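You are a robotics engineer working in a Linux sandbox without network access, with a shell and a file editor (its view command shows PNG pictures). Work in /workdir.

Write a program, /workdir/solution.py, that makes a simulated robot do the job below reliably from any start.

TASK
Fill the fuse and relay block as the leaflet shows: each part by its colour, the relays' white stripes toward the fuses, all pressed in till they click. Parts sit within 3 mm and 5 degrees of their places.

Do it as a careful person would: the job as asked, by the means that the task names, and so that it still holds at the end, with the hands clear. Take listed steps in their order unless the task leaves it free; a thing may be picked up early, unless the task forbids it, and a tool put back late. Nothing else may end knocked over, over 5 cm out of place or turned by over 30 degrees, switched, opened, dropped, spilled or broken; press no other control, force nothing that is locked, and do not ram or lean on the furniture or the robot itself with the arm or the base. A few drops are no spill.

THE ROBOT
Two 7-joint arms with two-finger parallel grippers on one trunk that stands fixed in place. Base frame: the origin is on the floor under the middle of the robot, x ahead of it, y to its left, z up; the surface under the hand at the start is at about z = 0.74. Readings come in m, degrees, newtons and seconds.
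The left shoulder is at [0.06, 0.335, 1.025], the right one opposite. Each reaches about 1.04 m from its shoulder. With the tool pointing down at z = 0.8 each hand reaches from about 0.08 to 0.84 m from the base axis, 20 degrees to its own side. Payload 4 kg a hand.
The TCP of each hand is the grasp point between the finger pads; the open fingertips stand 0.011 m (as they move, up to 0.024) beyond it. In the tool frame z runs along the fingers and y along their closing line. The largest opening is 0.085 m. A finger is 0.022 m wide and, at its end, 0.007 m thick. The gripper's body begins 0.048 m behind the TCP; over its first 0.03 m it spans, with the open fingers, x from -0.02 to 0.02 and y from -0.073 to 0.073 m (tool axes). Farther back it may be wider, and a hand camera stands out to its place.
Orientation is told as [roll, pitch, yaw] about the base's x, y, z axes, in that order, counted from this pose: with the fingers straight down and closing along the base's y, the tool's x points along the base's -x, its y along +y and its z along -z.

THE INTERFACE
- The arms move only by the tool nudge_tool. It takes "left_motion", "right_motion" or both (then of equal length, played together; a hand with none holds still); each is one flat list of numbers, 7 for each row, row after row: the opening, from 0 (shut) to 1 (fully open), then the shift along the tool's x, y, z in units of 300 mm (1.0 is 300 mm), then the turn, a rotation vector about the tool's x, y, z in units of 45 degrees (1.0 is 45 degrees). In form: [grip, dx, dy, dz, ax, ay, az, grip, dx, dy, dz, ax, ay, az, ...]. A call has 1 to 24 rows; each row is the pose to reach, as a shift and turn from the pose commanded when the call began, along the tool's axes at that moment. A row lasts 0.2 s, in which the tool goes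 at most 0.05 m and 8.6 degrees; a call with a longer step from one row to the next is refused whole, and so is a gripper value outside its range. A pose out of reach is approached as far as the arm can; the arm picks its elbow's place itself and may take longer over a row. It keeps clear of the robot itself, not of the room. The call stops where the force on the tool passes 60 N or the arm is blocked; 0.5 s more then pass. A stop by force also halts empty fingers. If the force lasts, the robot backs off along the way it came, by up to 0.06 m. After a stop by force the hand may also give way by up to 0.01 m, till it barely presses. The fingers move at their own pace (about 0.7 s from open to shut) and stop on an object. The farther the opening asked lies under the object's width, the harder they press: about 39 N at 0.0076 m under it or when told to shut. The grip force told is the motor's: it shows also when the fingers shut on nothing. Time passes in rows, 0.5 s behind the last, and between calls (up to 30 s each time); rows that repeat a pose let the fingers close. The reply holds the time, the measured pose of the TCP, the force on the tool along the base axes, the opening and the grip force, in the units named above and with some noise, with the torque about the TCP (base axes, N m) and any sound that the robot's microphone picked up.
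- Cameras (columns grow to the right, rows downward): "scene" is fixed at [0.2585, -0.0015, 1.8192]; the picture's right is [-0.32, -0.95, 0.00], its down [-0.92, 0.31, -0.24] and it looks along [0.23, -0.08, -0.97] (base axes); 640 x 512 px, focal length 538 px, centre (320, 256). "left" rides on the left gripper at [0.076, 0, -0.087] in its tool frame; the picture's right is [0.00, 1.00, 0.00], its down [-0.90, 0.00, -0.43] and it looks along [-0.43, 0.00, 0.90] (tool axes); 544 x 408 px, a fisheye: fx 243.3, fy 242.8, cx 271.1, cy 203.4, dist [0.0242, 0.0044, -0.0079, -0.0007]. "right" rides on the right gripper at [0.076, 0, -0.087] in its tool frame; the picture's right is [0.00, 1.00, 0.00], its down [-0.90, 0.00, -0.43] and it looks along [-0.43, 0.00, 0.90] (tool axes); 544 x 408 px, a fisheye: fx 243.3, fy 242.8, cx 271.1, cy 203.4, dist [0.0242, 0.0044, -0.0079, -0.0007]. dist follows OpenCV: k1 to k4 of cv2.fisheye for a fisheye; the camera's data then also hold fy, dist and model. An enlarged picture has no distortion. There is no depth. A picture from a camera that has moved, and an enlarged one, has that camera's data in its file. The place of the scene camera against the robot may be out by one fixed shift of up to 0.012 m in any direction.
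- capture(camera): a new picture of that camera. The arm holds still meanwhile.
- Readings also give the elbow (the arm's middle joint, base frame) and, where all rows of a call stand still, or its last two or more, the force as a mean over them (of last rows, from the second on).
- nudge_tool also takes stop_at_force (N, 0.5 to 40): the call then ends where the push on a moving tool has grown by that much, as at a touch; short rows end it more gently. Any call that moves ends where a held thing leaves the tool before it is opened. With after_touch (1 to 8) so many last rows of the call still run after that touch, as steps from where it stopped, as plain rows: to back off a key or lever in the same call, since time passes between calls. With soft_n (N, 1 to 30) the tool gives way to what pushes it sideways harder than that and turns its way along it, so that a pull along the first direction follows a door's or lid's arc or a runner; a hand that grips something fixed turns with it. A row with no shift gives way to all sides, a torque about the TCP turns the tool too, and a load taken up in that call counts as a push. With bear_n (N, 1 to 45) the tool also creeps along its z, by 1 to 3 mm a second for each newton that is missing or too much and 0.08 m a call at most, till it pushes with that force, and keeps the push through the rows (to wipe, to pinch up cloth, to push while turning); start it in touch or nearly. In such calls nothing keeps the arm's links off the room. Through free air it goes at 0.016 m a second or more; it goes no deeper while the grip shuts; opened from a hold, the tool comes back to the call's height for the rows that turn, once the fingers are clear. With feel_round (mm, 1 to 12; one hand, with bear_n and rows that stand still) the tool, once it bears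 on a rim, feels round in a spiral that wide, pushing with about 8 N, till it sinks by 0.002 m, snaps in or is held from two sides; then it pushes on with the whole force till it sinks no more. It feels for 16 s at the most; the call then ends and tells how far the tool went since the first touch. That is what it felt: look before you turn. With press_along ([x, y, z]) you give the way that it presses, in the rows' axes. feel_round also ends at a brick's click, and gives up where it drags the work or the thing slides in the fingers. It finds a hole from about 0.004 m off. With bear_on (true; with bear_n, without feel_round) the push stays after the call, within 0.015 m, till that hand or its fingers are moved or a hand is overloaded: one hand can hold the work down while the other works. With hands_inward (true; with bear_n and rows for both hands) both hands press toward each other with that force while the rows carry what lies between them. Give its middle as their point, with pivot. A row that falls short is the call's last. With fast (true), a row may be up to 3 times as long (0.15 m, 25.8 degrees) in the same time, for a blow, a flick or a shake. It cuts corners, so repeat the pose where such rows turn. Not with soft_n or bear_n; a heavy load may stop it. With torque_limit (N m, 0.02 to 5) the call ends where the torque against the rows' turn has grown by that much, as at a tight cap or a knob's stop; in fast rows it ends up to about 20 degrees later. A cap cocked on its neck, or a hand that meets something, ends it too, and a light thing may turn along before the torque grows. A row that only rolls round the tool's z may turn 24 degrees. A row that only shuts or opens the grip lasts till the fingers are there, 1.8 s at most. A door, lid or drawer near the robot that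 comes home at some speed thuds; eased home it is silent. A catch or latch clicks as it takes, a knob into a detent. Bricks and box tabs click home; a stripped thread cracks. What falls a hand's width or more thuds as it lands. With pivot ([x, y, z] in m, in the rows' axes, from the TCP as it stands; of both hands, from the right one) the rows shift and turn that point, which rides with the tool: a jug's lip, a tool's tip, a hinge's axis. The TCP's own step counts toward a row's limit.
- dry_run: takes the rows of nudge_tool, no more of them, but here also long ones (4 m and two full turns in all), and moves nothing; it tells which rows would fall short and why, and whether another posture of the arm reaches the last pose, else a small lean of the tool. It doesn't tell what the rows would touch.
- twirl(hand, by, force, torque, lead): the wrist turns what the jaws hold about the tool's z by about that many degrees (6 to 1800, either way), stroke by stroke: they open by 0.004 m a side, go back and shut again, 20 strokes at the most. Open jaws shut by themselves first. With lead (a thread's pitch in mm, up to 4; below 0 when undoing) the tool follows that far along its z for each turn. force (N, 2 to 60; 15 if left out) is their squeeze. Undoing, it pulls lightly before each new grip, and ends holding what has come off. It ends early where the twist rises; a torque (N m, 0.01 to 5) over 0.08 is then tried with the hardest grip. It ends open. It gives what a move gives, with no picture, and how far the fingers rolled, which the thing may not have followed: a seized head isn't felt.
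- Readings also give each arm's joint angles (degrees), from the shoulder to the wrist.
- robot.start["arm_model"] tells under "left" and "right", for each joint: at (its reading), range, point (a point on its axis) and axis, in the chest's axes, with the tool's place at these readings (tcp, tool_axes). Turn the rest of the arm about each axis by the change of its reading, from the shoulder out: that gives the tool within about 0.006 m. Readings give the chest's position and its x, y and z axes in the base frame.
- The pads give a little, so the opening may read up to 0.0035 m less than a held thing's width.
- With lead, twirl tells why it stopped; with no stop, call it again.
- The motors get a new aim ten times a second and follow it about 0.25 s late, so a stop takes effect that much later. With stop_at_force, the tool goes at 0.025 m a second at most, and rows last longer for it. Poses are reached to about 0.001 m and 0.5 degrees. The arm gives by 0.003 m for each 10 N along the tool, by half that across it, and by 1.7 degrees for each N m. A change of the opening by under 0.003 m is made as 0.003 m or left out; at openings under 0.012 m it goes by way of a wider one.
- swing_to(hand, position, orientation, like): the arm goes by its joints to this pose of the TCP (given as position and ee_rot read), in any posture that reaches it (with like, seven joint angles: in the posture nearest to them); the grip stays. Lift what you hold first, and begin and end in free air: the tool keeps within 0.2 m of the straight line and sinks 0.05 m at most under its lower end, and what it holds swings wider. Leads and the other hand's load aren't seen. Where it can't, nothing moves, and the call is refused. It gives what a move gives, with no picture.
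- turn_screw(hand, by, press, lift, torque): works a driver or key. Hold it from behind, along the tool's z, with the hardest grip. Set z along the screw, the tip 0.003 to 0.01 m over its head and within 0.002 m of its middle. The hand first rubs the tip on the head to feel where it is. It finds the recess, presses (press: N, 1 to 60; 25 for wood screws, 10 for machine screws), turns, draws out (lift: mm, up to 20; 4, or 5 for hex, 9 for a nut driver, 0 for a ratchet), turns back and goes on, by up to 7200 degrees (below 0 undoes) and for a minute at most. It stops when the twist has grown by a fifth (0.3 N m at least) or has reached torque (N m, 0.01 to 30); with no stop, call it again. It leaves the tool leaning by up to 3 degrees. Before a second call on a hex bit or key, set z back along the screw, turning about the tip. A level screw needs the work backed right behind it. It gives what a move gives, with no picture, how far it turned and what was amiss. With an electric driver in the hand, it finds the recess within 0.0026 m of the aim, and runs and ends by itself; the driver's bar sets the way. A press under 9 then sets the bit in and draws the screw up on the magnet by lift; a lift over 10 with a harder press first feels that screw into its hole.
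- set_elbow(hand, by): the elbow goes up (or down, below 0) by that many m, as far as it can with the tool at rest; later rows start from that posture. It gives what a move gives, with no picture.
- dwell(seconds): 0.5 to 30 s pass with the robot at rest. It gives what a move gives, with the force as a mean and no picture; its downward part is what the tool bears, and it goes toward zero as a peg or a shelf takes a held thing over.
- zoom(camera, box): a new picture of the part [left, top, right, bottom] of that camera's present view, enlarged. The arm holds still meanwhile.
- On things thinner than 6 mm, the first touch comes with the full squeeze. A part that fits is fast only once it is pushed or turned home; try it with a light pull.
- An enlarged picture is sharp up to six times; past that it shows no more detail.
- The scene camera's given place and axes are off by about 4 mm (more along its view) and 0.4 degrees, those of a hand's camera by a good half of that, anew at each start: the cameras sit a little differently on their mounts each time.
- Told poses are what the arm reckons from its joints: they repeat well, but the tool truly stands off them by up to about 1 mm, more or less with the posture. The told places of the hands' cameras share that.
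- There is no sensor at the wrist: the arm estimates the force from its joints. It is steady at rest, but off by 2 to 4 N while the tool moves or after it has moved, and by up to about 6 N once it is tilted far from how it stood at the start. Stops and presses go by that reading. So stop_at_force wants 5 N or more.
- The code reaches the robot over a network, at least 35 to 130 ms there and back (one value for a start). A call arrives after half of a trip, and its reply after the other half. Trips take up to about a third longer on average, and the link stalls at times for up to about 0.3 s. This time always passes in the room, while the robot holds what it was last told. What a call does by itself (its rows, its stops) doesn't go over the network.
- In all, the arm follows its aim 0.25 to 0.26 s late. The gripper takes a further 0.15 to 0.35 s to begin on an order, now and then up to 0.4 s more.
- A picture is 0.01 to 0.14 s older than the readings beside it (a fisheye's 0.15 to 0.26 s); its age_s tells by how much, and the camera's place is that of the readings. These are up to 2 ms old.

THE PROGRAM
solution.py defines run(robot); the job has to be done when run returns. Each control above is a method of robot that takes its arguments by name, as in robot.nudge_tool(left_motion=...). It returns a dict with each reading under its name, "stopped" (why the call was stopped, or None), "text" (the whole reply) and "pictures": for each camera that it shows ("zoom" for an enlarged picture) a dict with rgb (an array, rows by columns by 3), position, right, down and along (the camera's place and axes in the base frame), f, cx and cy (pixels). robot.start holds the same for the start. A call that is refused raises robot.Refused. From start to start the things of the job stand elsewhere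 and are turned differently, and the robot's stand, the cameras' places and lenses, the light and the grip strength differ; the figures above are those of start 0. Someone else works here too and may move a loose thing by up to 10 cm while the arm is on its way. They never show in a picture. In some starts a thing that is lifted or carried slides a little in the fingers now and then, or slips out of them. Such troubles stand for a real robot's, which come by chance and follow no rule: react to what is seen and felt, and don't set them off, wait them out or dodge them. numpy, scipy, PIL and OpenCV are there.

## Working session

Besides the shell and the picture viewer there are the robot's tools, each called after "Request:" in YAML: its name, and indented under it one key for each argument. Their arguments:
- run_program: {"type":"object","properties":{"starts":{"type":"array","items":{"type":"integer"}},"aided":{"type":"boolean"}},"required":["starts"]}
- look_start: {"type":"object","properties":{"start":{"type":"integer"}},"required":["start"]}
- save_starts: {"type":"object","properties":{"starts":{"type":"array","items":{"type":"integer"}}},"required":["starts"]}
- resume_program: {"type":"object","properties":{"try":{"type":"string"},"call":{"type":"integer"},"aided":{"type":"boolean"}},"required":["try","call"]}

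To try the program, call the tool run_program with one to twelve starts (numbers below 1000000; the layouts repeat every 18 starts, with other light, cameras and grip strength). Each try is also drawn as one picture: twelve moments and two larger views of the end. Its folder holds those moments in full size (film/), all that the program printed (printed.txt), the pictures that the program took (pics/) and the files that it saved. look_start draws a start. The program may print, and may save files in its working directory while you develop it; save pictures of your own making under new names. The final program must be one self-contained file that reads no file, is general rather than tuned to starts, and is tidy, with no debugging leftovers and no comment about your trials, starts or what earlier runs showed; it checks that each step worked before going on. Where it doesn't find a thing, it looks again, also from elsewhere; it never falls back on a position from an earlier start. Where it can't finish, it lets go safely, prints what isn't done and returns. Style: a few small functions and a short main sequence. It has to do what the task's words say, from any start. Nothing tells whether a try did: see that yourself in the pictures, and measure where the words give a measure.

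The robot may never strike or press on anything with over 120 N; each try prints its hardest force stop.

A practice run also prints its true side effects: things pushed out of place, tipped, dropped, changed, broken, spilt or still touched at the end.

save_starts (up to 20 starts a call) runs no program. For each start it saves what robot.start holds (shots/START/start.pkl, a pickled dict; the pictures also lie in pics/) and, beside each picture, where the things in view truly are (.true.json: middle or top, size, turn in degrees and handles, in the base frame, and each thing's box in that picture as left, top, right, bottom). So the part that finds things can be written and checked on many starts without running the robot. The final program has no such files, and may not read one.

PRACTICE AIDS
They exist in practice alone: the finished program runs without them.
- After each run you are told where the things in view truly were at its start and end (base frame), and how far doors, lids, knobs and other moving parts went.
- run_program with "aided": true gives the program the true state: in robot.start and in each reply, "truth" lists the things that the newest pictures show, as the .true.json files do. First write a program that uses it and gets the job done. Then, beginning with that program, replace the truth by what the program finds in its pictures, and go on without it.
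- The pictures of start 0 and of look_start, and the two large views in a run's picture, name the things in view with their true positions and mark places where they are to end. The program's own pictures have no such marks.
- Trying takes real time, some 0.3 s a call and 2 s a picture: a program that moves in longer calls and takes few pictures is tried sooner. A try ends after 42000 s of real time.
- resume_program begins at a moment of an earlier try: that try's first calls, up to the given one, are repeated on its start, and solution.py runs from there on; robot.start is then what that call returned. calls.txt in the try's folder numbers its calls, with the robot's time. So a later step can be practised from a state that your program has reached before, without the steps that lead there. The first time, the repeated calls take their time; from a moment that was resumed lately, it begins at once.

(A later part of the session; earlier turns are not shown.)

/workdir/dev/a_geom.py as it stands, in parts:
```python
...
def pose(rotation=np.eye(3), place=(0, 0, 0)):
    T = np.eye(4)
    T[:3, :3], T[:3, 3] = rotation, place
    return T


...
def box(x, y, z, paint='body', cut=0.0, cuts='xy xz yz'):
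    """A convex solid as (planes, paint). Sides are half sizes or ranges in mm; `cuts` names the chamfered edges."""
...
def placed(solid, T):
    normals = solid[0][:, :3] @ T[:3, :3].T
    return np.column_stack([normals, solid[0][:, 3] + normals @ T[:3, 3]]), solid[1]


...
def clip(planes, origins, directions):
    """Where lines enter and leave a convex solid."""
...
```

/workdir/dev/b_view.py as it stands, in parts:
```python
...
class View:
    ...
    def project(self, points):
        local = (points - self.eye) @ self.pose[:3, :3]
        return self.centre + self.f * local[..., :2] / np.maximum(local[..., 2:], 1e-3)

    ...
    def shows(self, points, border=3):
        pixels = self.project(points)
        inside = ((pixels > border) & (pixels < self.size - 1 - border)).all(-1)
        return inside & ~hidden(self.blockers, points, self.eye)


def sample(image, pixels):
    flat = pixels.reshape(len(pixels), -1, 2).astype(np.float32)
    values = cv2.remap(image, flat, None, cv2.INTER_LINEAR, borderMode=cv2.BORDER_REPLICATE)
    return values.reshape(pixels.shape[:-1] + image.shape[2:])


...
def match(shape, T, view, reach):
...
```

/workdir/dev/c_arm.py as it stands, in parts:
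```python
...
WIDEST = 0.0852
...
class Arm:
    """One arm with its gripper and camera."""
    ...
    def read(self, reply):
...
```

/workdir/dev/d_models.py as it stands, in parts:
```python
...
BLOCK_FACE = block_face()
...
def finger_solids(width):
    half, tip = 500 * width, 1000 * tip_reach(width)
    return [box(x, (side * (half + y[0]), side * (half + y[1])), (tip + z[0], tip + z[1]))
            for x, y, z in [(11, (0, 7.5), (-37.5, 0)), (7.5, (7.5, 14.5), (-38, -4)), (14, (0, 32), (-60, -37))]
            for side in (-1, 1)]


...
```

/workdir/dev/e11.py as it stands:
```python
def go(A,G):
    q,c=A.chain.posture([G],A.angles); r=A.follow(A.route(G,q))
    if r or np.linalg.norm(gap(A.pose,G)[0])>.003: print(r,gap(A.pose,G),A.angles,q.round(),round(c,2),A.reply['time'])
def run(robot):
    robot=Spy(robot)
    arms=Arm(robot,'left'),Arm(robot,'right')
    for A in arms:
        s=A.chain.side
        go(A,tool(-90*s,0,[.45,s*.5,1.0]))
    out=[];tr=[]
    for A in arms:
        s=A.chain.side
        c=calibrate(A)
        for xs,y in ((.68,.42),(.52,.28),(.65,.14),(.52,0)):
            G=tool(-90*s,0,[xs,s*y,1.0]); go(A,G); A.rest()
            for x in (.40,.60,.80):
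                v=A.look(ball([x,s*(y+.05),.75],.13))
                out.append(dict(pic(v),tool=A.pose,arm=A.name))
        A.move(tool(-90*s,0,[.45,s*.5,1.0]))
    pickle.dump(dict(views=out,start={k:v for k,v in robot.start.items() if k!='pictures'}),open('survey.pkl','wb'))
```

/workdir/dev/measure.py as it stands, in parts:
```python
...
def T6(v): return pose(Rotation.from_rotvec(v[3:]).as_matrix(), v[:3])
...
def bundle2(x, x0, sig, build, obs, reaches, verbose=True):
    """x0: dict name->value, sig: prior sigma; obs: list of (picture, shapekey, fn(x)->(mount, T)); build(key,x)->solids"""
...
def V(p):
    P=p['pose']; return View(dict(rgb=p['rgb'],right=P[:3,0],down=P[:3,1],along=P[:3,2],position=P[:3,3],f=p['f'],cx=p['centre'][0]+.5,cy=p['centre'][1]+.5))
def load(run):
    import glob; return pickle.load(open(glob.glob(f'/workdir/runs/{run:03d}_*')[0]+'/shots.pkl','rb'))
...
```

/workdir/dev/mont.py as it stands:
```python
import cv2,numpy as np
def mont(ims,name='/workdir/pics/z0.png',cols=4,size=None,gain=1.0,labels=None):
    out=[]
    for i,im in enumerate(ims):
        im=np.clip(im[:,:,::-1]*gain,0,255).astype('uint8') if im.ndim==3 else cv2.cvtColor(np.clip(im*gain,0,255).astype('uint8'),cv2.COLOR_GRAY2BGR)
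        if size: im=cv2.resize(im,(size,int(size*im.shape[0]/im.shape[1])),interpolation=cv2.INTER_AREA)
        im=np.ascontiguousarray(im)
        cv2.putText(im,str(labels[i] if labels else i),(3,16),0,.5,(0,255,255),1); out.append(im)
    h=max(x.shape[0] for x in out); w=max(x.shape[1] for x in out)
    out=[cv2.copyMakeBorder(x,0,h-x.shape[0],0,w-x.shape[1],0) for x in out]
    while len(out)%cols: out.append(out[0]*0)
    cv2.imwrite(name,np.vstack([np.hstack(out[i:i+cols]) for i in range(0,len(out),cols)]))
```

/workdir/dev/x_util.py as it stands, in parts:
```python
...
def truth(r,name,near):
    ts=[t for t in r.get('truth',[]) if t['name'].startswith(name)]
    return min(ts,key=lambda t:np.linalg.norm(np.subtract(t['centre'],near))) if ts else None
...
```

Request:
run_program:
  starts: [30,31,32,33,34,35]
  aided: true

```text
start 30: the program ran to its end; ended at 53 s after 53 calls; force stops 0; side effects: none; picture: runs/014_start30/film.png
truly, at the start (base frame, m): black cube relay middle [0.56, 0.386, 0.766], turned -95.0 degrees; blue cube relay middle [0.85, 0.242, 0.754], turned -173.0 degrees; grey cube relay middle [0.554, 0.33, 0.766], turned -95.0 degrees; black cube relay middle [0.61, 0.325, 0.766], turned -95.0 degrees; blue cube relay middle [0.722, 0.253, 0.754], turned -171.0 degrees; yellow blade fuse middle [0.484, -0.28, 0.763], turned -91.0 degrees; red blade fuse middle [0.8, -0.318, 0.744], turned 19.0 degrees; green blade fuse middle [0.693, -0.158, 0.744], turned -7.0 degrees; orange blade fuse middle [0.483, -0.336, 0.763], turned -91.0 degrees; yellow blade fuse middle [0.54, -0.282, 0.763], turned -91.0 degrees; blue blade fuse middle [0.449, -0.065, 0.744], turned -38.0 degrees; green cartridge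 fuse middle [0.374, -0.305, 0.754], turned -85.0 degrees; pink cartridge fuse middle [0.611, 0.197, 0.747], turned -176.0 degrees; yellow cartridge fuse middle [0.492, 0.299, 0.765], turned 103.0 degrees; pink cartridge fuse middle [0.488, -0.144, 0.747], turned 10.0 degrees; red cartridge fuse middle [0.426, -0.228, 0.765], turned 58.0 degrees
truly, at the end (base frame, m): black cube relay middle [0.56, 0.386, 0.766], turned -95.0 degrees; blue cube relay middle [0.85, 0.242, 0.754], turned -173.0 degrees; grey cube relay middle [0.554, 0.33, 0.766], turned -95.0 degrees; black cube relay middle [0.61, 0.325, 0.766], turned -95.0 degrees; blue cube relay middle [0.722, 0.253, 0.754], turned -171.0 degrees; yellow blade fuse middle [0.484, -0.28, 0.763], turned -91.0 degrees; red blade fuse middle [0.8, -0.318, 0.744], turned 19.0 degrees; green blade fuse middle [0.693, -0.158, 0.744], turned -7.0 degrees; orange blade fuse middle [0.483, -0.336, 0.763], turned -91.0 degrees; yellow blade fuse middle [0.54, -0.282, 0.763], turned -91.0 degrees; blue blade fuse middle [0.449, -0.065, 0.744], turned -38.0 degrees; green cartridge fuse middle [0.374, -0.305, 0.754], turned -85.0 degrees; pink cartridge fuse middle [0.611, 0.197, 0.747], turned -176.0 degrees; yellow cartridge fuse middle [0.492, 0.299, 0.765], turned 103.0 degrees; pink cartridge fuse middle [0.488, -0.144, 0.747], turned 10.0 degrees; red cartridge fuse middle [0.426, -0.228, 0.765], turned 58.0 degrees

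start 31: the program ran to its end; ended at 58 s after 54 calls; force stops 0; side effects: none; picture: runs/014_start31/film.png
truly, at the start (base frame, m): black cube relay middle [0.649, 0.342, 0.754], turned -135.0 degrees; blue cube relay middle [0.796, 0.152, 0.754], turned -94.0 degrees; grey cube relay middle [0.585, 0.205, 0.766], turned -90.0 degrees; black cube relay middle [0.712, 0.213, 0.754], turned 104.0 degrees; blue cube relay middle [0.641, 0.149, 0.766], turned -90.0 degrees; yellow blade fuse middle [0.585, -0.365, 0.763], turned -90.0 degrees; red blade fuse middle [0.491, -0.518, 0.744], turned 167.0 degrees; green blade fuse middle [0.687, -0.271, 0.744], turned 131.0 degrees; orange blade fuse middle [0.598, -0.534, 0.744], turned -133.0 degrees; yellow blade fuse middle [0.693, -0.342, 0.744], turned 109.0 degrees; blue blade fuse middle [0.461, -0.171, 0.744], turned 118.0 degrees; green cartridge fuse middle [0.52, -0.448, 0.765], turned 103.0 degrees; pink cartridge fuse middle [0.589, 0.138, 0.765], turned -167.0 degrees; yellow cartridge fuse middle [0.472, 0.123, 0.747], turned 94.0 degrees; pink cartridge fuse middle [0.524, -0.263, 0.754], turned 167.0 degrees; red cartridge fuse middle [0.456, -0.331, 0.747], turned 156.0 degrees
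truly, at the end (base frame, m): black cube relay middle [0.649, 0.342, 0.754], turned -135.0 degrees; blue cube relay middle [0.796, 0.152, 0.754], turned -94.0 degrees; grey cube relay middle [0.585, 0.205, 0.766], turned -90.0 degrees; black cube relay middle [0.712, 0.213, 0.754], turned 104.0 degrees; blue cube relay middle [0.641, 0.149, 0.766], turned -90.0 degrees; yellow blade fuse middle [0.585, -0.365, 0.763], turned -90.0 degrees; red blade fuse middle [0.491, -0.518, 0.744], turned 167.0 degrees; green blade fuse middle [0.687, -0.271, 0.744], turned 131.0 degrees; orange blade fuse middle [0.598, -0.534, 0.744], turned -133.0 degrees; yellow blade fuse middle [0.693, -0.342, 0.744], turned 109.0 degrees; blue blade fuse middle [0.461, -0.171, 0.744], turned 118.0 degrees; green cartridge fuse middle [0.52, -0.448, 0.765], turned 103.0 degrees; pink cartridge fuse middle [0.589, 0.138, 0.765], turned -167.0 degrees; yellow cartridge fuse middle [0.472, 0.123, 0.747], turned 94.0 degrees; pink cartridge fuse middle [0.524, -0.263, 0.754], turned 167.0 degrees; red cartridge fuse middle [0.456, -0.331, 0.747], turned 156.0 degrees

start 32: the program ran to its end; ended at 61 s after 54 calls; force stops 0; side effects: none; picture: runs/014_start32/film.png
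truly, at the start (base frame, m): black cube relay middle [0.672, 0.402, 0.766], turned -78.0 degrees; blue cube relay middle [0.727, 0.413, 0.766], turned -78.0 degrees; grey cube relay middle [0.683, 0.347, 0.766], turned -78.0 degrees; black cube relay middle [0.738, 0.358, 0.766], turned -78.0 degrees; blue cube relay middle [0.768, 0.188, 0.754], turned 103.0 degrees; yellow blade fuse middle [0.63, -0.258, 0.763], turned -86.0 degrees; red blade fuse middle [0.766, -0.43, 0.744], turned 81.0 degrees; green blade fuse middle [0.681, -0.198, 0.763], turned -86.0 degrees; orange blade fuse middle [0.605, -0.396, 0.744], turned 110.0 degrees; yellow blade fuse middle [0.685, -0.254, 0.763], turned -86.0 degrees; blue blade fuse middle [0.625, -0.202, 0.763], turned -86.0 degrees; green cartridge fuse middle [0.529, -0.326, 0.754], turned -79.0 degrees; pink cartridge fuse middle [0.696, 0.274, 0.765], turned -41.0 degrees; yellow cartridge fuse middle [0.483, 0.231, 0.747], turned -29.0 degrees; pink cartridge fuse middle [0.533, -0.244, 0.758], turned -114.0 degrees; red cartridge fuse middle [0.574, -0.262, 0.772], turned -86.0 degrees
truly, at the end (base frame, m): black cube relay middle [0.672, 0.402, 0.766], turned -78.0 degrees; blue cube relay middle [0.727, 0.413, 0.766], turned -78.0 degrees; grey cube relay middle [0.683, 0.347, 0.766], turned -78.0 degrees; black cube relay middle [0.738, 0.358, 0.766], turned -78.0 degrees; blue cube relay middle [0.768, 0.188, 0.754], turned 103.0 degrees; yellow blade fuse middle [0.63, -0.258, 0.763], turned -86.0 degrees; red blade fuse middle [0.766, -0.43, 0.744], turned 81.0 degrees; green blade fuse middle [0.681, -0.198, 0.763], turned -86.0 degrees; orange blade fuse middle [0.605, -0.396, 0.744], turned 110.0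 degrees; yellow blade fuse middle [0.685, -0.254, 0.763], turned -86.0 degrees; blue blade fuse middle [0.625, -0.202, 0.763], turned -86.0 degrees; green cartridge fuse middle [0.529, -0.326, 0.754], turned -79.0 degrees; pink cartridge fuse middle [0.696, 0.274, 0.765], turned -41.0 degrees; yellow cartridge fuse middle [0.483, 0.231, 0.747], turned -29.0 degrees; pink cartridge fuse middle [0.533, -0.244, 0.758], turned -114.0 degrees; red cartridge fuse middle [0.574, -0.262, 0.772], turned -86.0 degrees

start 33: the program ran to its end; ended at 59 s after 54 calls; force stops 0; side effects: none; picture: runs/014_start33/film.png
truly, at the start (base frame, m): black cube relay middle [0.577, 0.419, 0.754], turned -59.0 degrees; blue cube relay middle [0.641, 0.361, 0.766], turned -90.0 degrees; grey cube relay middle [0.585, 0.305, 0.766], turned -90.0 degrees; black cube relay middle [0.641, 0.305, 0.766], turned -90.0 degrees; blue cube relay middle [0.701, 0.171, 0.754], turned 11.0 degrees; yellow blade fuse middle [0.585, -0.265, 0.763], turned -90.0 degrees; red blade fuse middle [0.668, -0.387, 0.744], turned 137.0 degrees; green blade fuse middle [0.76, -0.171, 0.744], turned -3.0 degrees; orange blade fuse middle [0.585, -0.321, 0.763], turned -90.0 degrees; yellow blade fuse middle [0.641, -0.265, 0.763], turned -90.0 degrees; blue blade fuse middle [0.462, -0.071, 0.744], turned -178.0 degrees; green cartridge fuse middle [0.521, -0.297, 0.765], turned 121.0 degrees; pink cartridge fuse middle [0.6, 0.188, 0.747], turned -84.0 degrees; yellow cartridge fuse middle [0.452, 0.23, 0.747], turned 117.0 degrees; pink cartridge fuse middle [0.559, -0.144, 0.749], turned 93.0 degrees; red cartridge fuse middle [0.475, -0.23, 0.747], turned 11.0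 degrees
truly, at the end (base frame, m): black cube relay middle [0.577, 0.419, 0.754], turned -59.0 degrees; blue cube relay middle [0.641, 0.361, 0.766], turned -90.0 degrees; grey cube relay middle [0.585, 0.305, 0.766], turned -90.0 degrees; black cube relay middle [0.641, 0.305, 0.766], turned -90.0 degrees; blue cube relay middle [0.701, 0.171, 0.754], turned 11.0 degrees; yellow blade fuse middle [0.585, -0.265, 0.763], turned -90.0 degrees; red blade fuse middle [0.668, -0.387, 0.744], turned 137.0 degrees; green blade fuse middle [0.76, -0.171, 0.744], turned -3.0 degrees; orange blade fuse middle [0.585, -0.321, 0.763], turned -90.0 degrees; yellow blade fuse middle [0.641, -0.265, 0.763], turned -90.0 degrees; blue blade fuse middle [0.462, -0.071, 0.744], turned -178.0 degrees; green cartridge fuse middle [0.521, -0.297, 0.765], turned 121.0 degrees; pink cartridge fuse middle [0.6, 0.188, 0.747], turned -84.0 degrees; yellow cartridge fuse middle [0.452, 0.23, 0.747], turned 117.0 degrees; pink cartridge fuse middle [0.559, -0.144, 0.749], turned 93.0 degrees; red cartridge fuse middle [0.475, -0.23, 0.747], turned 11.0 degrees

start 34: the program ran to its end; ended at 58 s after 54 calls; force stops 0; side effects: none; picture: runs/014_start34/film.png
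truly, at the start (base frame, m): black cube relay middle [0.564, 0.39, 0.754], turned 17.0 degrees; blue cube relay middle [0.598, 0.331, 0.766], turned -102.0 degrees; grey cube relay middle [0.531, 0.288, 0.766], turned -102.0 degrees; black cube relay middle [0.844, 0.242, 0.754], turned 82.0 degrees; blue cube relay middle [0.699, 0.136, 0.754], turned -39.0 degrees; yellow blade fuse middle [0.585, -0.265, 0.763], turned -90.0 degrees; red blade fuse middle [0.711, -0.202, 0.744], turned 111.0 degrees; green blade fuse middle [0.696, -0.067, 0.744], turned -178.0 degrees; orange blade fuse middle [0.694, -0.394, 0.744], turned -31.0 degrees; yellow blade fuse middle [0.717, -0.308, 0.744], turned 61.0 degrees; blue blade fuse middle [0.603, -0.144, 0.744], turned 0.0 degrees; green cartridge fuse middle [0.483, -0.309, 0.747], turned 102.0 degrees; pink cartridge fuse middle [0.536, 0.187, 0.758], turned 123.0 degrees; yellow cartridge fuse middle [0.403, 0.23, 0.749], turned 163.0 degrees; pink cartridge fuse middle [0.556, -0.196, 0.765], turned -74.0 degrees; red cartridge fuse middle [0.546, -0.244, 0.765], turned -39.0 degrees
truly, at the end (base frame, m): black cube relay middle [0.564, 0.39, 0.754], turned 17.0 degrees; blue cube relay middle [0.598, 0.331, 0.766], turned -102.0 degrees; grey cube relay middle [0.531, 0.288, 0.766], turned -102.0 degrees; black cube relay middle [0.844, 0.242, 0.754], turned 82.0 degrees; blue cube relay middle [0.699, 0.136, 0.754], turned -39.0 degrees; yellow blade fuse middle [0.585, -0.265, 0.763], turned -90.0 degrees; red blade fuse middle [0.711, -0.202, 0.744], turned 111.0 degrees; green blade fuse middle [0.696, -0.067, 0.744], turned -178.0 degrees; orange blade fuse middle [0.694, -0.394, 0.744], turned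 -31.0 degrees; yellow blade fuse middle [0.717, -0.308, 0.744], turned 61.0 degrees; blue blade fuse middle [0.603, -0.144, 0.744], turned 0.0 degrees; green cartridge fuse middle [0.483, -0.309, 0.747], turned 102.0 degrees; pink cartridge fuse middle [0.536, 0.187, 0.758], turned 123.0 degrees; yellow cartridge fuse middle [0.403, 0.23, 0.749], turned 163.0 degrees; pink cartridge fuse middle [0.556, -0.196, 0.765], turned -74.0 degrees; red cartridge fuse middle [0.546, -0.244, 0.765], turned -39.0 degrees

start 35: the program ran to its end; ended at 55 s after 53 calls; force stops 0; side effects: none; picture: runs/014_start35/film.png
truly, at the start (base frame, m): black cube relay middle [0.585, 0.411, 0.766], turned -90.0 degrees; blue cube relay middle [0.741, 0.433, 0.754], turned -73.0 degrees; grey cube relay middle [0.585, 0.355, 0.766], turned -90.0 degrees; black cube relay middle [0.721, 0.31, 0.754], turned -1.0 degrees; blue cube relay middle [0.726, 0.233, 0.754], turned -125.0 degrees; yellow blade fuse middle [0.585, -0.215, 0.763], turned -90.0 degrees; red blade fuse middle [0.745, -0.319, 0.744], turned -114.0 degrees; green blade fuse middle [0.709, -0.12, 0.744], turned -108.0 degrees; orange blade fuse middle [0.424, -0.275, 0.744], turned 129.0 degrees; yellow blade fuse middle [0.786, -0.211, 0.744], turned 169.0 degrees; blue blade fuse middle [0.469, 0.018, 0.744], turned 114.0 degrees; green cartridge fuse middle [0.509, -0.318, 0.749], turned -158.0 degrees; pink cartridge fuse middle [0.589, 0.245, 0.747], turned -160.0 degrees; yellow cartridge fuse middle [0.491, 0.265, 0.749], turned -164.0 degrees; pink cartridge fuse middle [0.483, -0.149, 0.747], turned -178.0 degrees; red cartridge fuse middle [0.484, -0.222, 0.747], turned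 159.0 degrees
truly, at the end (base frame, m): black cube relay middle [0.585, 0.411, 0.766], turned -90.0 degrees; blue cube relay middle [0.741, 0.433, 0.754], turned -73.0 degrees; grey cube relay middle [0.585, 0.355, 0.766], turned -90.0 degrees; black cube relay middle [0.721, 0.31, 0.754], turned -1.0 degrees; blue cube relay middle [0.726, 0.233, 0.754], turned -125.0 degrees; yellow blade fuse middle [0.585, -0.215, 0.763], turned -90.0 degrees; red blade fuse middle [0.745, -0.319, 0.744], turned -114.0 degrees; green blade fuse middle [0.709, -0.12, 0.744], turned -108.0 degrees; orange blade fuse middle [0.424, -0.275, 0.744], turned 129.0 degrees; yellow blade fuse middle [0.786, -0.211, 0.744], turned 169.0 degrees; blue blade fuse middle [0.469, 0.018, 0.744], turned 114.0 degrees; green cartridge fuse middle [0.509, -0.318, 0.749], turned -158.0 degrees; pink cartridge fuse middle [0.589, 0.245, 0.747], turned -160.0 degrees; yellow cartridge fuse middle [0.491, 0.265, 0.749], turned -164.0 degrees; pink cartridge fuse middle [0.483, -0.149, 0.747], turned -178.0 degrees; red cartridge fuse middle [0.484, -0.222, 0.747], turned 159.0 degrees
```

```bash
ls -la --time-style=full-iso /workdir/runs/01[34]*/survey.pkl | awk '{print $7,$9}'
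```

```text
05:46:48.150333784 /workdir/runs/013_start18/survey.pkl
05:47:58.094336341 /workdir/runs/013_start19/survey.pkl
05:47:32.450335404 /workdir/runs/013_start20/survey.pkl
05:47:24.606335117 /workdir/runs/013_start21/survey.pkl
05:48:01.258336457 /workdir/runs/013_start22/survey.pkl
05:48:00.102336414 /workdir/runs/013_start23/survey.pkl
05:46:58.554334165 /workdir/runs/013_start24/survey.pkl
05:48:00.890336443 /workdir/runs/013_start25/survey.pkl
05:46:44.734333660 /workdir/runs/013_start26/survey.pkl
05:46:49.098333819 /workdir/runs/013_start27/survey.pkl
05:47:33.946335458 /workdir/runs/013_start28/survey.pkl
05:47:33.058335426 /workdir/runs/013_start29/survey.pkl
05:50:36.254342121 /workdir/runs/014_start30/survey.pkl
05:50:09.710341151 /workdir/runs/014_start31/survey.pkl
05:50:12.370341249 /workdir/runs/014_start32/survey.pkl
05:50:09.162341131 /workdir/runs/014_start33/survey.pkl
05:50:40.482342276 /workdir/runs/014_start34/survey.pkl
05:50:10.682341187 /workdir/runs/014_start35/survey.pkl
```

```bash
cd /workdir/dev
cat >> measure.py <<'E'
def survey_of(k):
    import glob
    d=pickle.load(open(glob.glob(f'/workdir/runs/01[34]_start{18+k}/survey.pkl')[0],'rb'))
    vs=[V(p) for p in d['views']]
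    for v,p in zip(vs,d['views']): v.blockers=[placed(s,p['tool']) for s in finger_solids(WIDEST)]
    return vs,d['start']
def truth_of(k):
    import re
    out=[];on=False
    for l in open('/workdir/truth.txt'):
        if l.startswith('---'): on=int(l.split()[1])==k; continue
        if on:
            m=re.match(r'\s*(\w+) (\w+) (\w+)\s+(\[.*?\]) (\S+) (\S+) (\[.*?\])',l)
            out.append(dict(colour=m[1],kind='relay' if m[3]=='relay' else m[2],centre=np.array(eval(m[4])),yaw=float(m[5]),tilt=float(m[6]),z=eval(m[7])))
    return out
E
cat > t1.py <<'E'
exec(open('measure.py').read())
ims=[]
for k in (0,4,6,11,14,16):
    vs,_=survey_of(k)
    gx,gy=np.mgrid[.95:.30:-.001,.62:-.62:-.001]
    P=np.dstack([gx,gy,gx*0+.755]); best=np.full(gx.shape,9.);im=np.zeros(gx.shape+(3,),'uint8')
    for v in vs:
        px=v.project(P); ok=((px>2)&(px<v.size-3)).all(-1); d=np.where(ok,np.linalg.norm(P-v.eye,axis=-1),9)
        c=sample(v.rgb,px); m=d<best; im[m]=c[m]; best=np.minimum(best,d)
    ims.append(im)
mont(ims,cols=2,size=1000)
for k in range(18):
    for t in truth_of(k):
        if t['tilt'] not in (0,90) : print(k,t)
        elif t['kind']=='cartridge' and t['tilt']==0: print(k,t)
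E
python t1.py
```

```text
1 {'colour': 'red', 'kind': 'cartridge', 'centre': array([ 0.491, -0.156,  0.772]), 'yaw': -90.0, 'tilt': 0.0, 'z': [0.758, 0.787]}
4 {'colour': 'green', 'kind': 'blade', 'centre': array([ 0.683, -0.161,  0.745]), 'yaw': 108.0, 'tilt': 82.0, 'z': [0.738, 0.752]}
6 {'colour': 'pink', 'kind': 'cartridge', 'centre': array([0.575, 0.108, 0.756]), 'yaw': 1.0, 'tilt': 140.0, 'z': [0.74, 0.772]}
7 {'colour': 'pink', 'kind': 'cartridge', 'centre': array([0.606, 0.231, 0.772]), 'yaw': -80.0, 'tilt': 0.0, 'z': [0.758, 0.787]}
12 {'colour': 'green', 'kind': 'cartridge', 'centre': array([ 0.374, -0.305,  0.754]), 'yaw': -85.0, 'tilt': 180.0, 'z': [0.74, 0.769]}
13 {'colour': 'pink', 'kind': 'cartridge', 'centre': array([ 0.524, -0.263,  0.754]), 'yaw': 167.0, 'tilt': 180.0, 'z': [0.74, 0.769]}
14 {'colour': 'green', 'kind': 'cartridge', 'centre': array([ 0.529, -0.326,  0.754]), 'yaw': -79.0, 'tilt': 180.0, 'z': [0.74, 0.769]}
14 {'colour': 'pink', 'kind': 'cartridge', 'centre': array([ 0.533, -0.244,  0.758]), 'yaw': -114.0, 'tilt': 125.0, 'z': [0.74, 0.775]}
14 {'colour': 'red', 'kind': 'cartridge', 'centre': array([ 0.574, -0.262,  0.772]), 'yaw': -86.0, 'tilt': 0.0, 'z': [0.758, 0.787]}
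15 {'colour': 'pink', 'kind': 'cartridge', 'centre': array([ 0.559, -0.144,  0.749]), 'yaw': 93.0, 'tilt': 83.0, 'z': [0.74, 0.758]}
16 {'colour': 'pink', 'kind': 'cartridge', 'centre': array([0.536, 0.187, 0.758]), 'yaw': 123.0, 'tilt': 69.0, 'z': [0.742, 0.774]}
```

View /workdir/pics/z0.png

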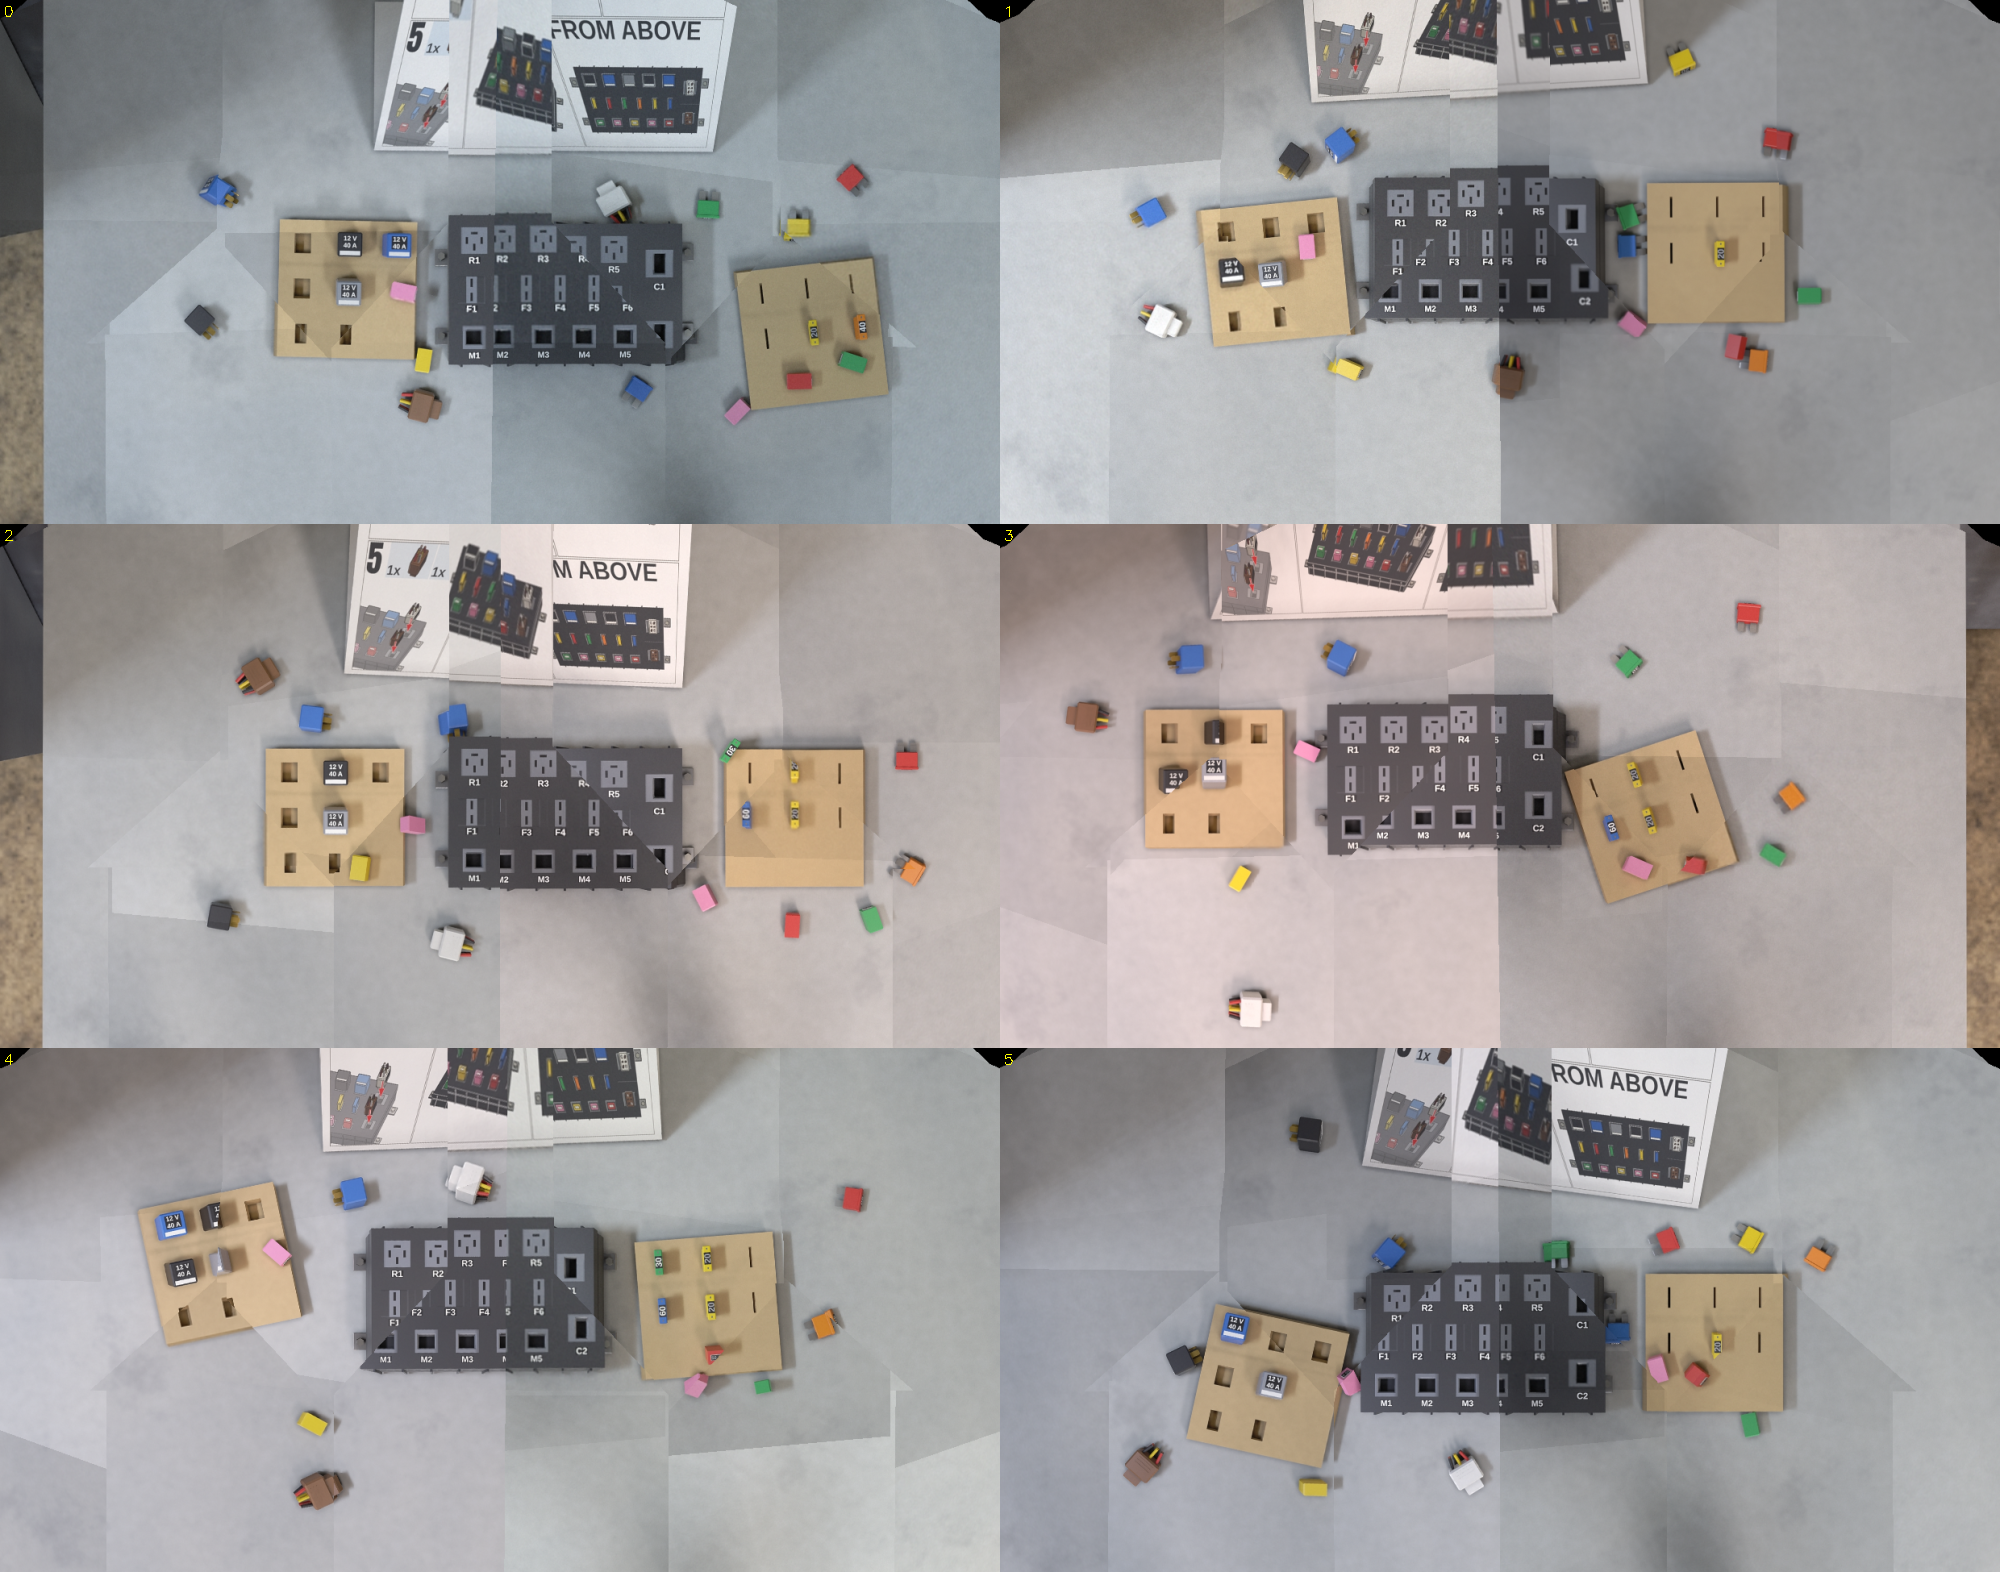

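```bash
cd /workdir/dev; cat > t1.py <<'E'
exec(open('measure.py').read())
vs,_=survey_of(8)
def flat(v,x0,x1,y0,y1,z,s=.00025):
    gx,gy=np.mgrid[x1:x0:-s,y1:y0:-s]; im=sample(v.rgb,v.project(np.dstack([gx,gy,gx*0+z]))).copy()
    im=np.clip(im*1.5,0,255).astype('uint8')
    for x in np.arange(np.ceil(x0*100),x1*100): 
        r=int((x1-x/100)/s); im[r:r+1,::6]=(255,255,0); cv2.putText(im,'%d'%(x*10),(2,r),0,.35,(255,0,0))
    for y in np.arange(np.ceil(y0*100),y1*100): 
        r=int((y1-y/100)/s); im[::6,r:r+1]=(255,255,0); cv2.putText(im,'%d'%(y*10),(r,im.shape[0]-4),0,.35,(255,0,0))
    return im
for i,v in enumerate(vs): print(i,v.eye.round(3),end='; ')
ims=[flat(vs[7],.48,.69,.03,.13,.746),flat(vs[10],.48,.69,.03,.13,.746),flat(vs[19],.48,.69,-.29,-.19,.746),flat(vs[16],.48,.69,-.29,-.19,.746)]
mont(ims,cols=4)
E
python t1.py
```

```text
0 [0.68  0.498 1.087]; 1 [0.68  0.498 1.087]; 2 [0.68  0.498 1.087]; 3 [0.52  0.357 1.087]; 4 [0.52  0.357 1.087]; 5 [0.52  0.357 1.087]; 6 [0.65  0.215 1.087]; 7 [0.65  0.215 1.087]; 8 [0.65  0.215 1.087]; 9 [0.52  0.077 1.088]; 10 [0.52  0.077 1.088]; 11 [0.52  0.077 1.088]; 12 [ 0.681 -0.494  1.085]; 13 [ 0.681 -0.494  1.085]; 14 [ 0.681 -0.494  1.085]; 15 [ 0.521 -0.354  1.086]; 16 [ 0.521 -0.354  1.086]; 17 [ 0.521 -0.354  1.086]; 18 [ 0.651 -0.212  1.086]; 19 [ 0.651 -0.212  1.086]; 20 [ 0.651 -0.212  1.086]; 21 [ 0.521 -0.074  1.086]; 22 [ 0.521 -0.074  1.086]; 23 [ 0.521 -0.074  1.086]; 
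```

View /workdir/pics/z0.png

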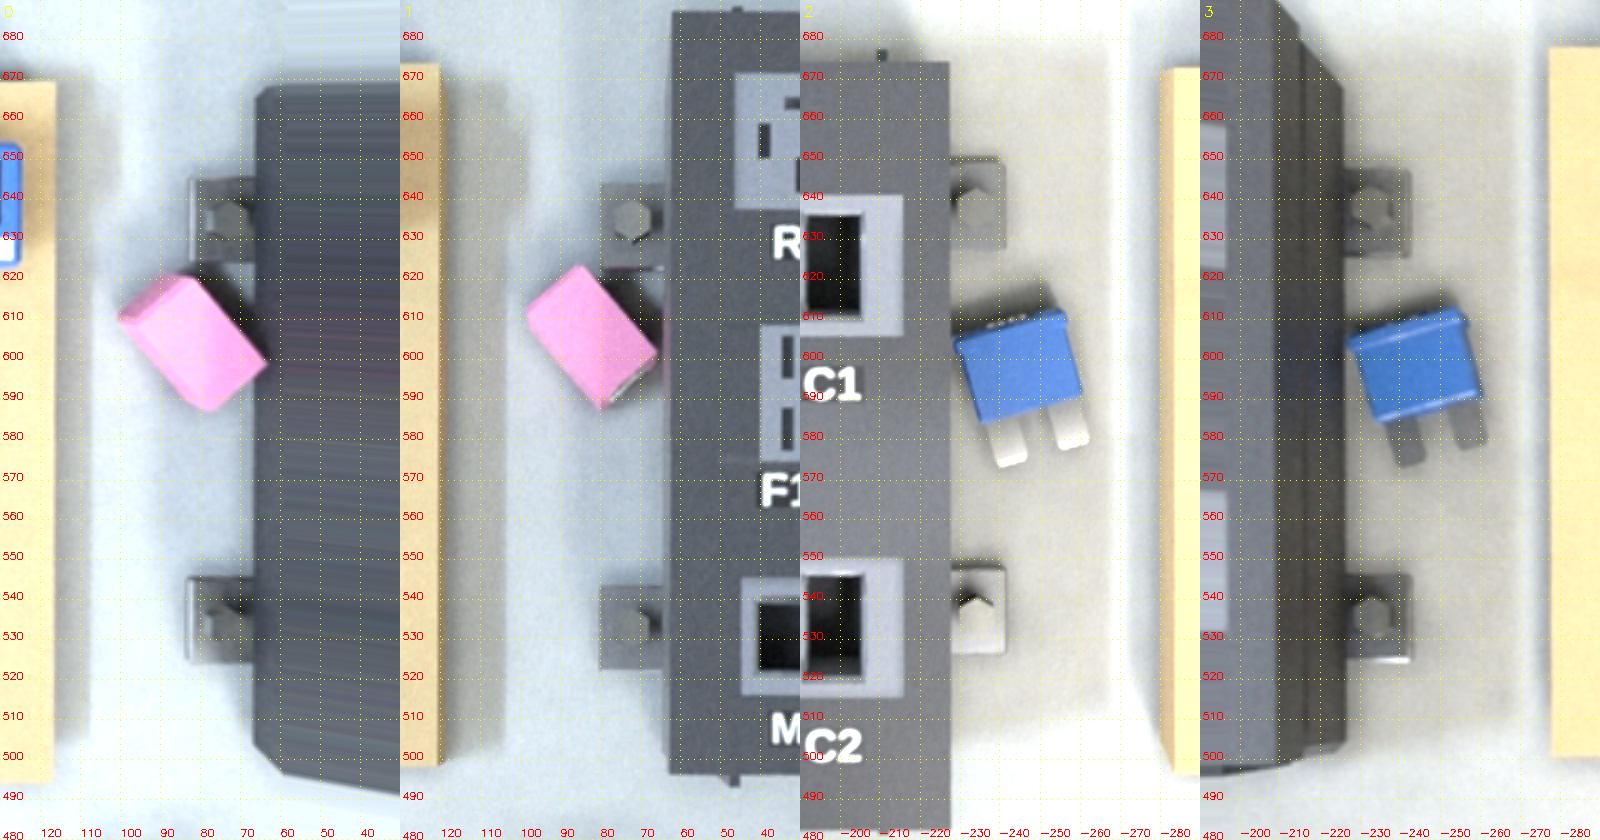

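```bash
cd /workdir/dev; cat > t2.py <<'E'
exec(open('measure.py').read())
for r in (5,8):
    S=load(r); print(r,len(S),type(S[0]),[ (s[0] if isinstance(s,tuple) else '') for s in S])
print(S[0][1].keys() if isinstance(S[0],tuple) else S[0].keys())
E
python t2.py; head -30 m5.py
```

```text
5 26 <class 'tuple'> ['blade', 'blade', 'blade', 'blade', 'cart', 'cart', 'cart', 'cart', 'block', 'block', 'block', 'block', 'trayR', 'relay', 'relay', 'relay', 'relay', 'relay', 'relay', 'relay', 'relay', 'plug', 'plug', 'plug', 'plug', 'trayL']
8 23 <class 'tuple'> ['right', 'right', 'right', 'right', 'right', 'right', 'right', 'right', 'right', 'right', 'right', 'right', 'right', 'left', 'left', 'left', 'left', 'left', 'left', 'left', 'left', 'left', 'left']
from measure import *
S=pickle.load(open('../runs/005_start0/shots.pkl','rb')); cal=pickle.load(open('cal0.pkl','rb'))
D={'relay.w':14,'relay.h':13.5,'relay.c':1.5,'relay.pl':11,'relay.pw':3.15,'relay.pt':.4,'relay.s1':8.4,'relay.s2':8.4,'relay.s3':7.5,'relay.a0':-12,'relay.a1':-7.5,'relay.aw':11.5,'relay.l0':-4.5,'relay.l1':11.5,'relay.lw':10,
'blade.w':13.4,'blade.t':3.75,'blade.h0':-10.5,'blade.h1':8,'blade.h2':11.2,'blade.cw':14.2,'blade.ct':4.5,'blade.c':.8,'blade.pl':12,'blade.ps':8,'blade.pw':4,
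'cart.x':7.5,'cart.y':9,'cart.h':14.2,'cart.c':1.2,
'plug.x':18,'plug.y':10,'plug.h':13,'plug.c':2,'plug.nx':11,'plug.ny':6,'plug.nl':12,'plug.nc':1}
def build(k,x):
    d={n.split('.')[1]:v for n,v in x.items() if n.startswith(k+'.')}
    if k=='relay':
        z=(-d['h']-d['pl'],-d['h']); w,t=d['pw'],d['pt']; top=(d['h'],d['h']+.3)
        return [box(d['w'],d['w'],d['h'],cut=d['c']),box((d['s1']-t,d['s1']+t),w,z,cut=1.2,cuts='yz-'),box((-d['s3']-w,-d['s3']+w),t,z,cut=1.2,cuts='xz-'),
          *[box(w,(g*d['s2']-t,g*d['s2']+t),z,cut=1.2,cuts='xz-') for g in (-1,1)],box((d['a0'],d['a1']),d['aw'],top),box((d['l0'],d['l1']),d['lw'],top)]
    if k=='blade':
        return [box(d['w'],d['t'],(d['h0'],d['h1']+1),cut=d['c']),box(d['cw'],d['ct'],(d['h1'],d['h2']),cut=d['c']),
          *[box((g*d['ps']-d['pw'],g*d['ps']+d['pw']),.4,(d['h0']-d['pl'],d['h0']),cut=1.3,cuts='xz-') for g in (-1,1)]]
    if k=='cart': return [box(d['x'],d['y'],d['h'],cut=d['c'],cuts='xz- yz-')]
    if k=='plug': return [box(d['x'],d['y'],d['h'],cut=d['c']),box(d['nx'],d['ny'],(-d['h']-d['nl'],-d['h']),cut=d['nc'],cuts='xz- yz-')]
def lie(az,up,P):
    u=turn(Z,az)@X
    R=np.column_stack([Z*np.sign(up),np.cross(u,Z*np.sign(up)),u]) if abs(up)==1 else np.column_stack([np.cross(Z*np.sign(up),u),Z*np.sign(up),u])
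    return pose(R,P)
def hit(i,uv,z):
    v=View(S[i][2]); r=v.rays(np.array(uv)*544/480); return v.eye+r*(z-v.eye[2])/r[2]
def az(i,a,b,z): d=hit(i,b,z)-hit(i,a,z); return np.degrees(np.arctan2(d[1],d[0]))
objs={'b':('blade','r',range(0,4),lie(az(0,(255,235),(160,385),.748),2,hit(0,(205,312),.7483)-Z*.0038)),
'c':('cart','r',range(4,8),lie(az(4,(322,178),(150,375),.755),1,hit(4,(236,277),.755)-Z*.0075)),
'r1':('relay','l',range(13,18),lie(az(13,(215,205),(345,335),.768),-2,hit(13,(281,270),.768)-Z*.014)),
'p':('plug','l',range(21,25),lie(az(21,(170,230),(310,270),.762),2,hit(21,(243,252),.762)-Z*.011))}
x0=dict(D); sig={n:1. for n in D}; obs=[]
for o,(k,h,idx,T) in objs.items():Traceback (most recent call last):
  File "/workdir/dev/t2.py", line 4, in <module>
    print(S[0][1].keys() if isinstance(S[0],tuple) else S[0].keys())
          ^^^^^^^^^^^^
AttributeError: 'str' object has no attribute 'keys'
```

```bash
cd /workdir/dev; cat > t1.py <<'E'
exec(open('measure.py').read())
vs,_=survey_of(8)
def P(v): return dict(rgb=v.rgb,right=v.pose[:3,0],down=v.pose[:3,1],along=v.pose[:3,2],position=v.eye,f=v.f,cx=v.centre[0]+.5,cy=v.centre[1]+.5)
def build(k,x):
    if k=='block': return [box(x['block.w'],(x['block.a'],x['block.b']),(-.1,0))]+BLOCK_FACE.solids[1:]
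    if k=='tray': return [box(x['tray.w'],x['tray.l'],(-x['tray.h'],0))]
    if k=='leaf': return [box((0,x['leaf.t']),x['leaf.w'],(0,x['leaf.h']))]
x0={'block.w':85,'block.a':-169,'block.b':120,'tray.w':84,'tray.l':84,'tray.h':18,'leaf.t':2,'leaf.w':210,'leaf.h':297}
sig={n:2. for n in x0}; sig['leaf.h']=10; sig['leaf.t']=.01
I=np.eye(4); obs=[]
for o,k,T in (('b','block',pose(place=[.585,-.056,.785])),('l','tray',pose(place=[.585,.205,.758])),('r','tray',pose(place=[.585,-.365,.758]))):
    for j in range(6): x0[o+str(j)]=0; sig[o+str(j)]=.002 if j<3 else (1e-4 if j<5 else .01)
    for v in vs:
        if v.shows(T[None,:3,3],-50)[0]: obs.append((P(v),k,lambda x,o=o,T=T:(I,T@T6(np.array([x[o+str(j)] for j in range(6)])))))
x,sd=bundle2(x0,x0,sig,build,obs,[.003,.002,.001,.001,.0006,.0006])
for n in x:
    if 'leaf' not in n and n[-1] not in '34': print(n,round(x[n],4),round(sd[n],4),end='; ')
st=pickle.load(open('/workdir/shots/8/start.pkl','rb'))
mont([vs[i].rgb for i in (5,8,11,23,20,17)],cols=3)
E
python t1.py
```

```text
[0.34 0.5  0.47 0.12 0.16 0.55 0.76 0.09 0.6  0.52 0.22 0.35 0.12 0.07
 0.49]
block.w 84.8806 0.0102; block.a -169.192 0.0149; block.b 120.3842 0.0141; tray.w 85.0121 0.0103; tray.l 85.0979 0.0091; tray.h 8.4813 0.131; b0 0.0017 0.0; b1 -0.0003 0.0; b2 0.0016 0.0; b5 0.0025 0.0001; l0 -0.0006 0.0; l1 -0.0003 0.0; l2 -0.001 0.0; l5 -0.0019 0.0002; r0 0.0023 0.0; r1 -0.0006 0.0; r2 0.0013 0.0; r5 0.0018 0.0001; 
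```

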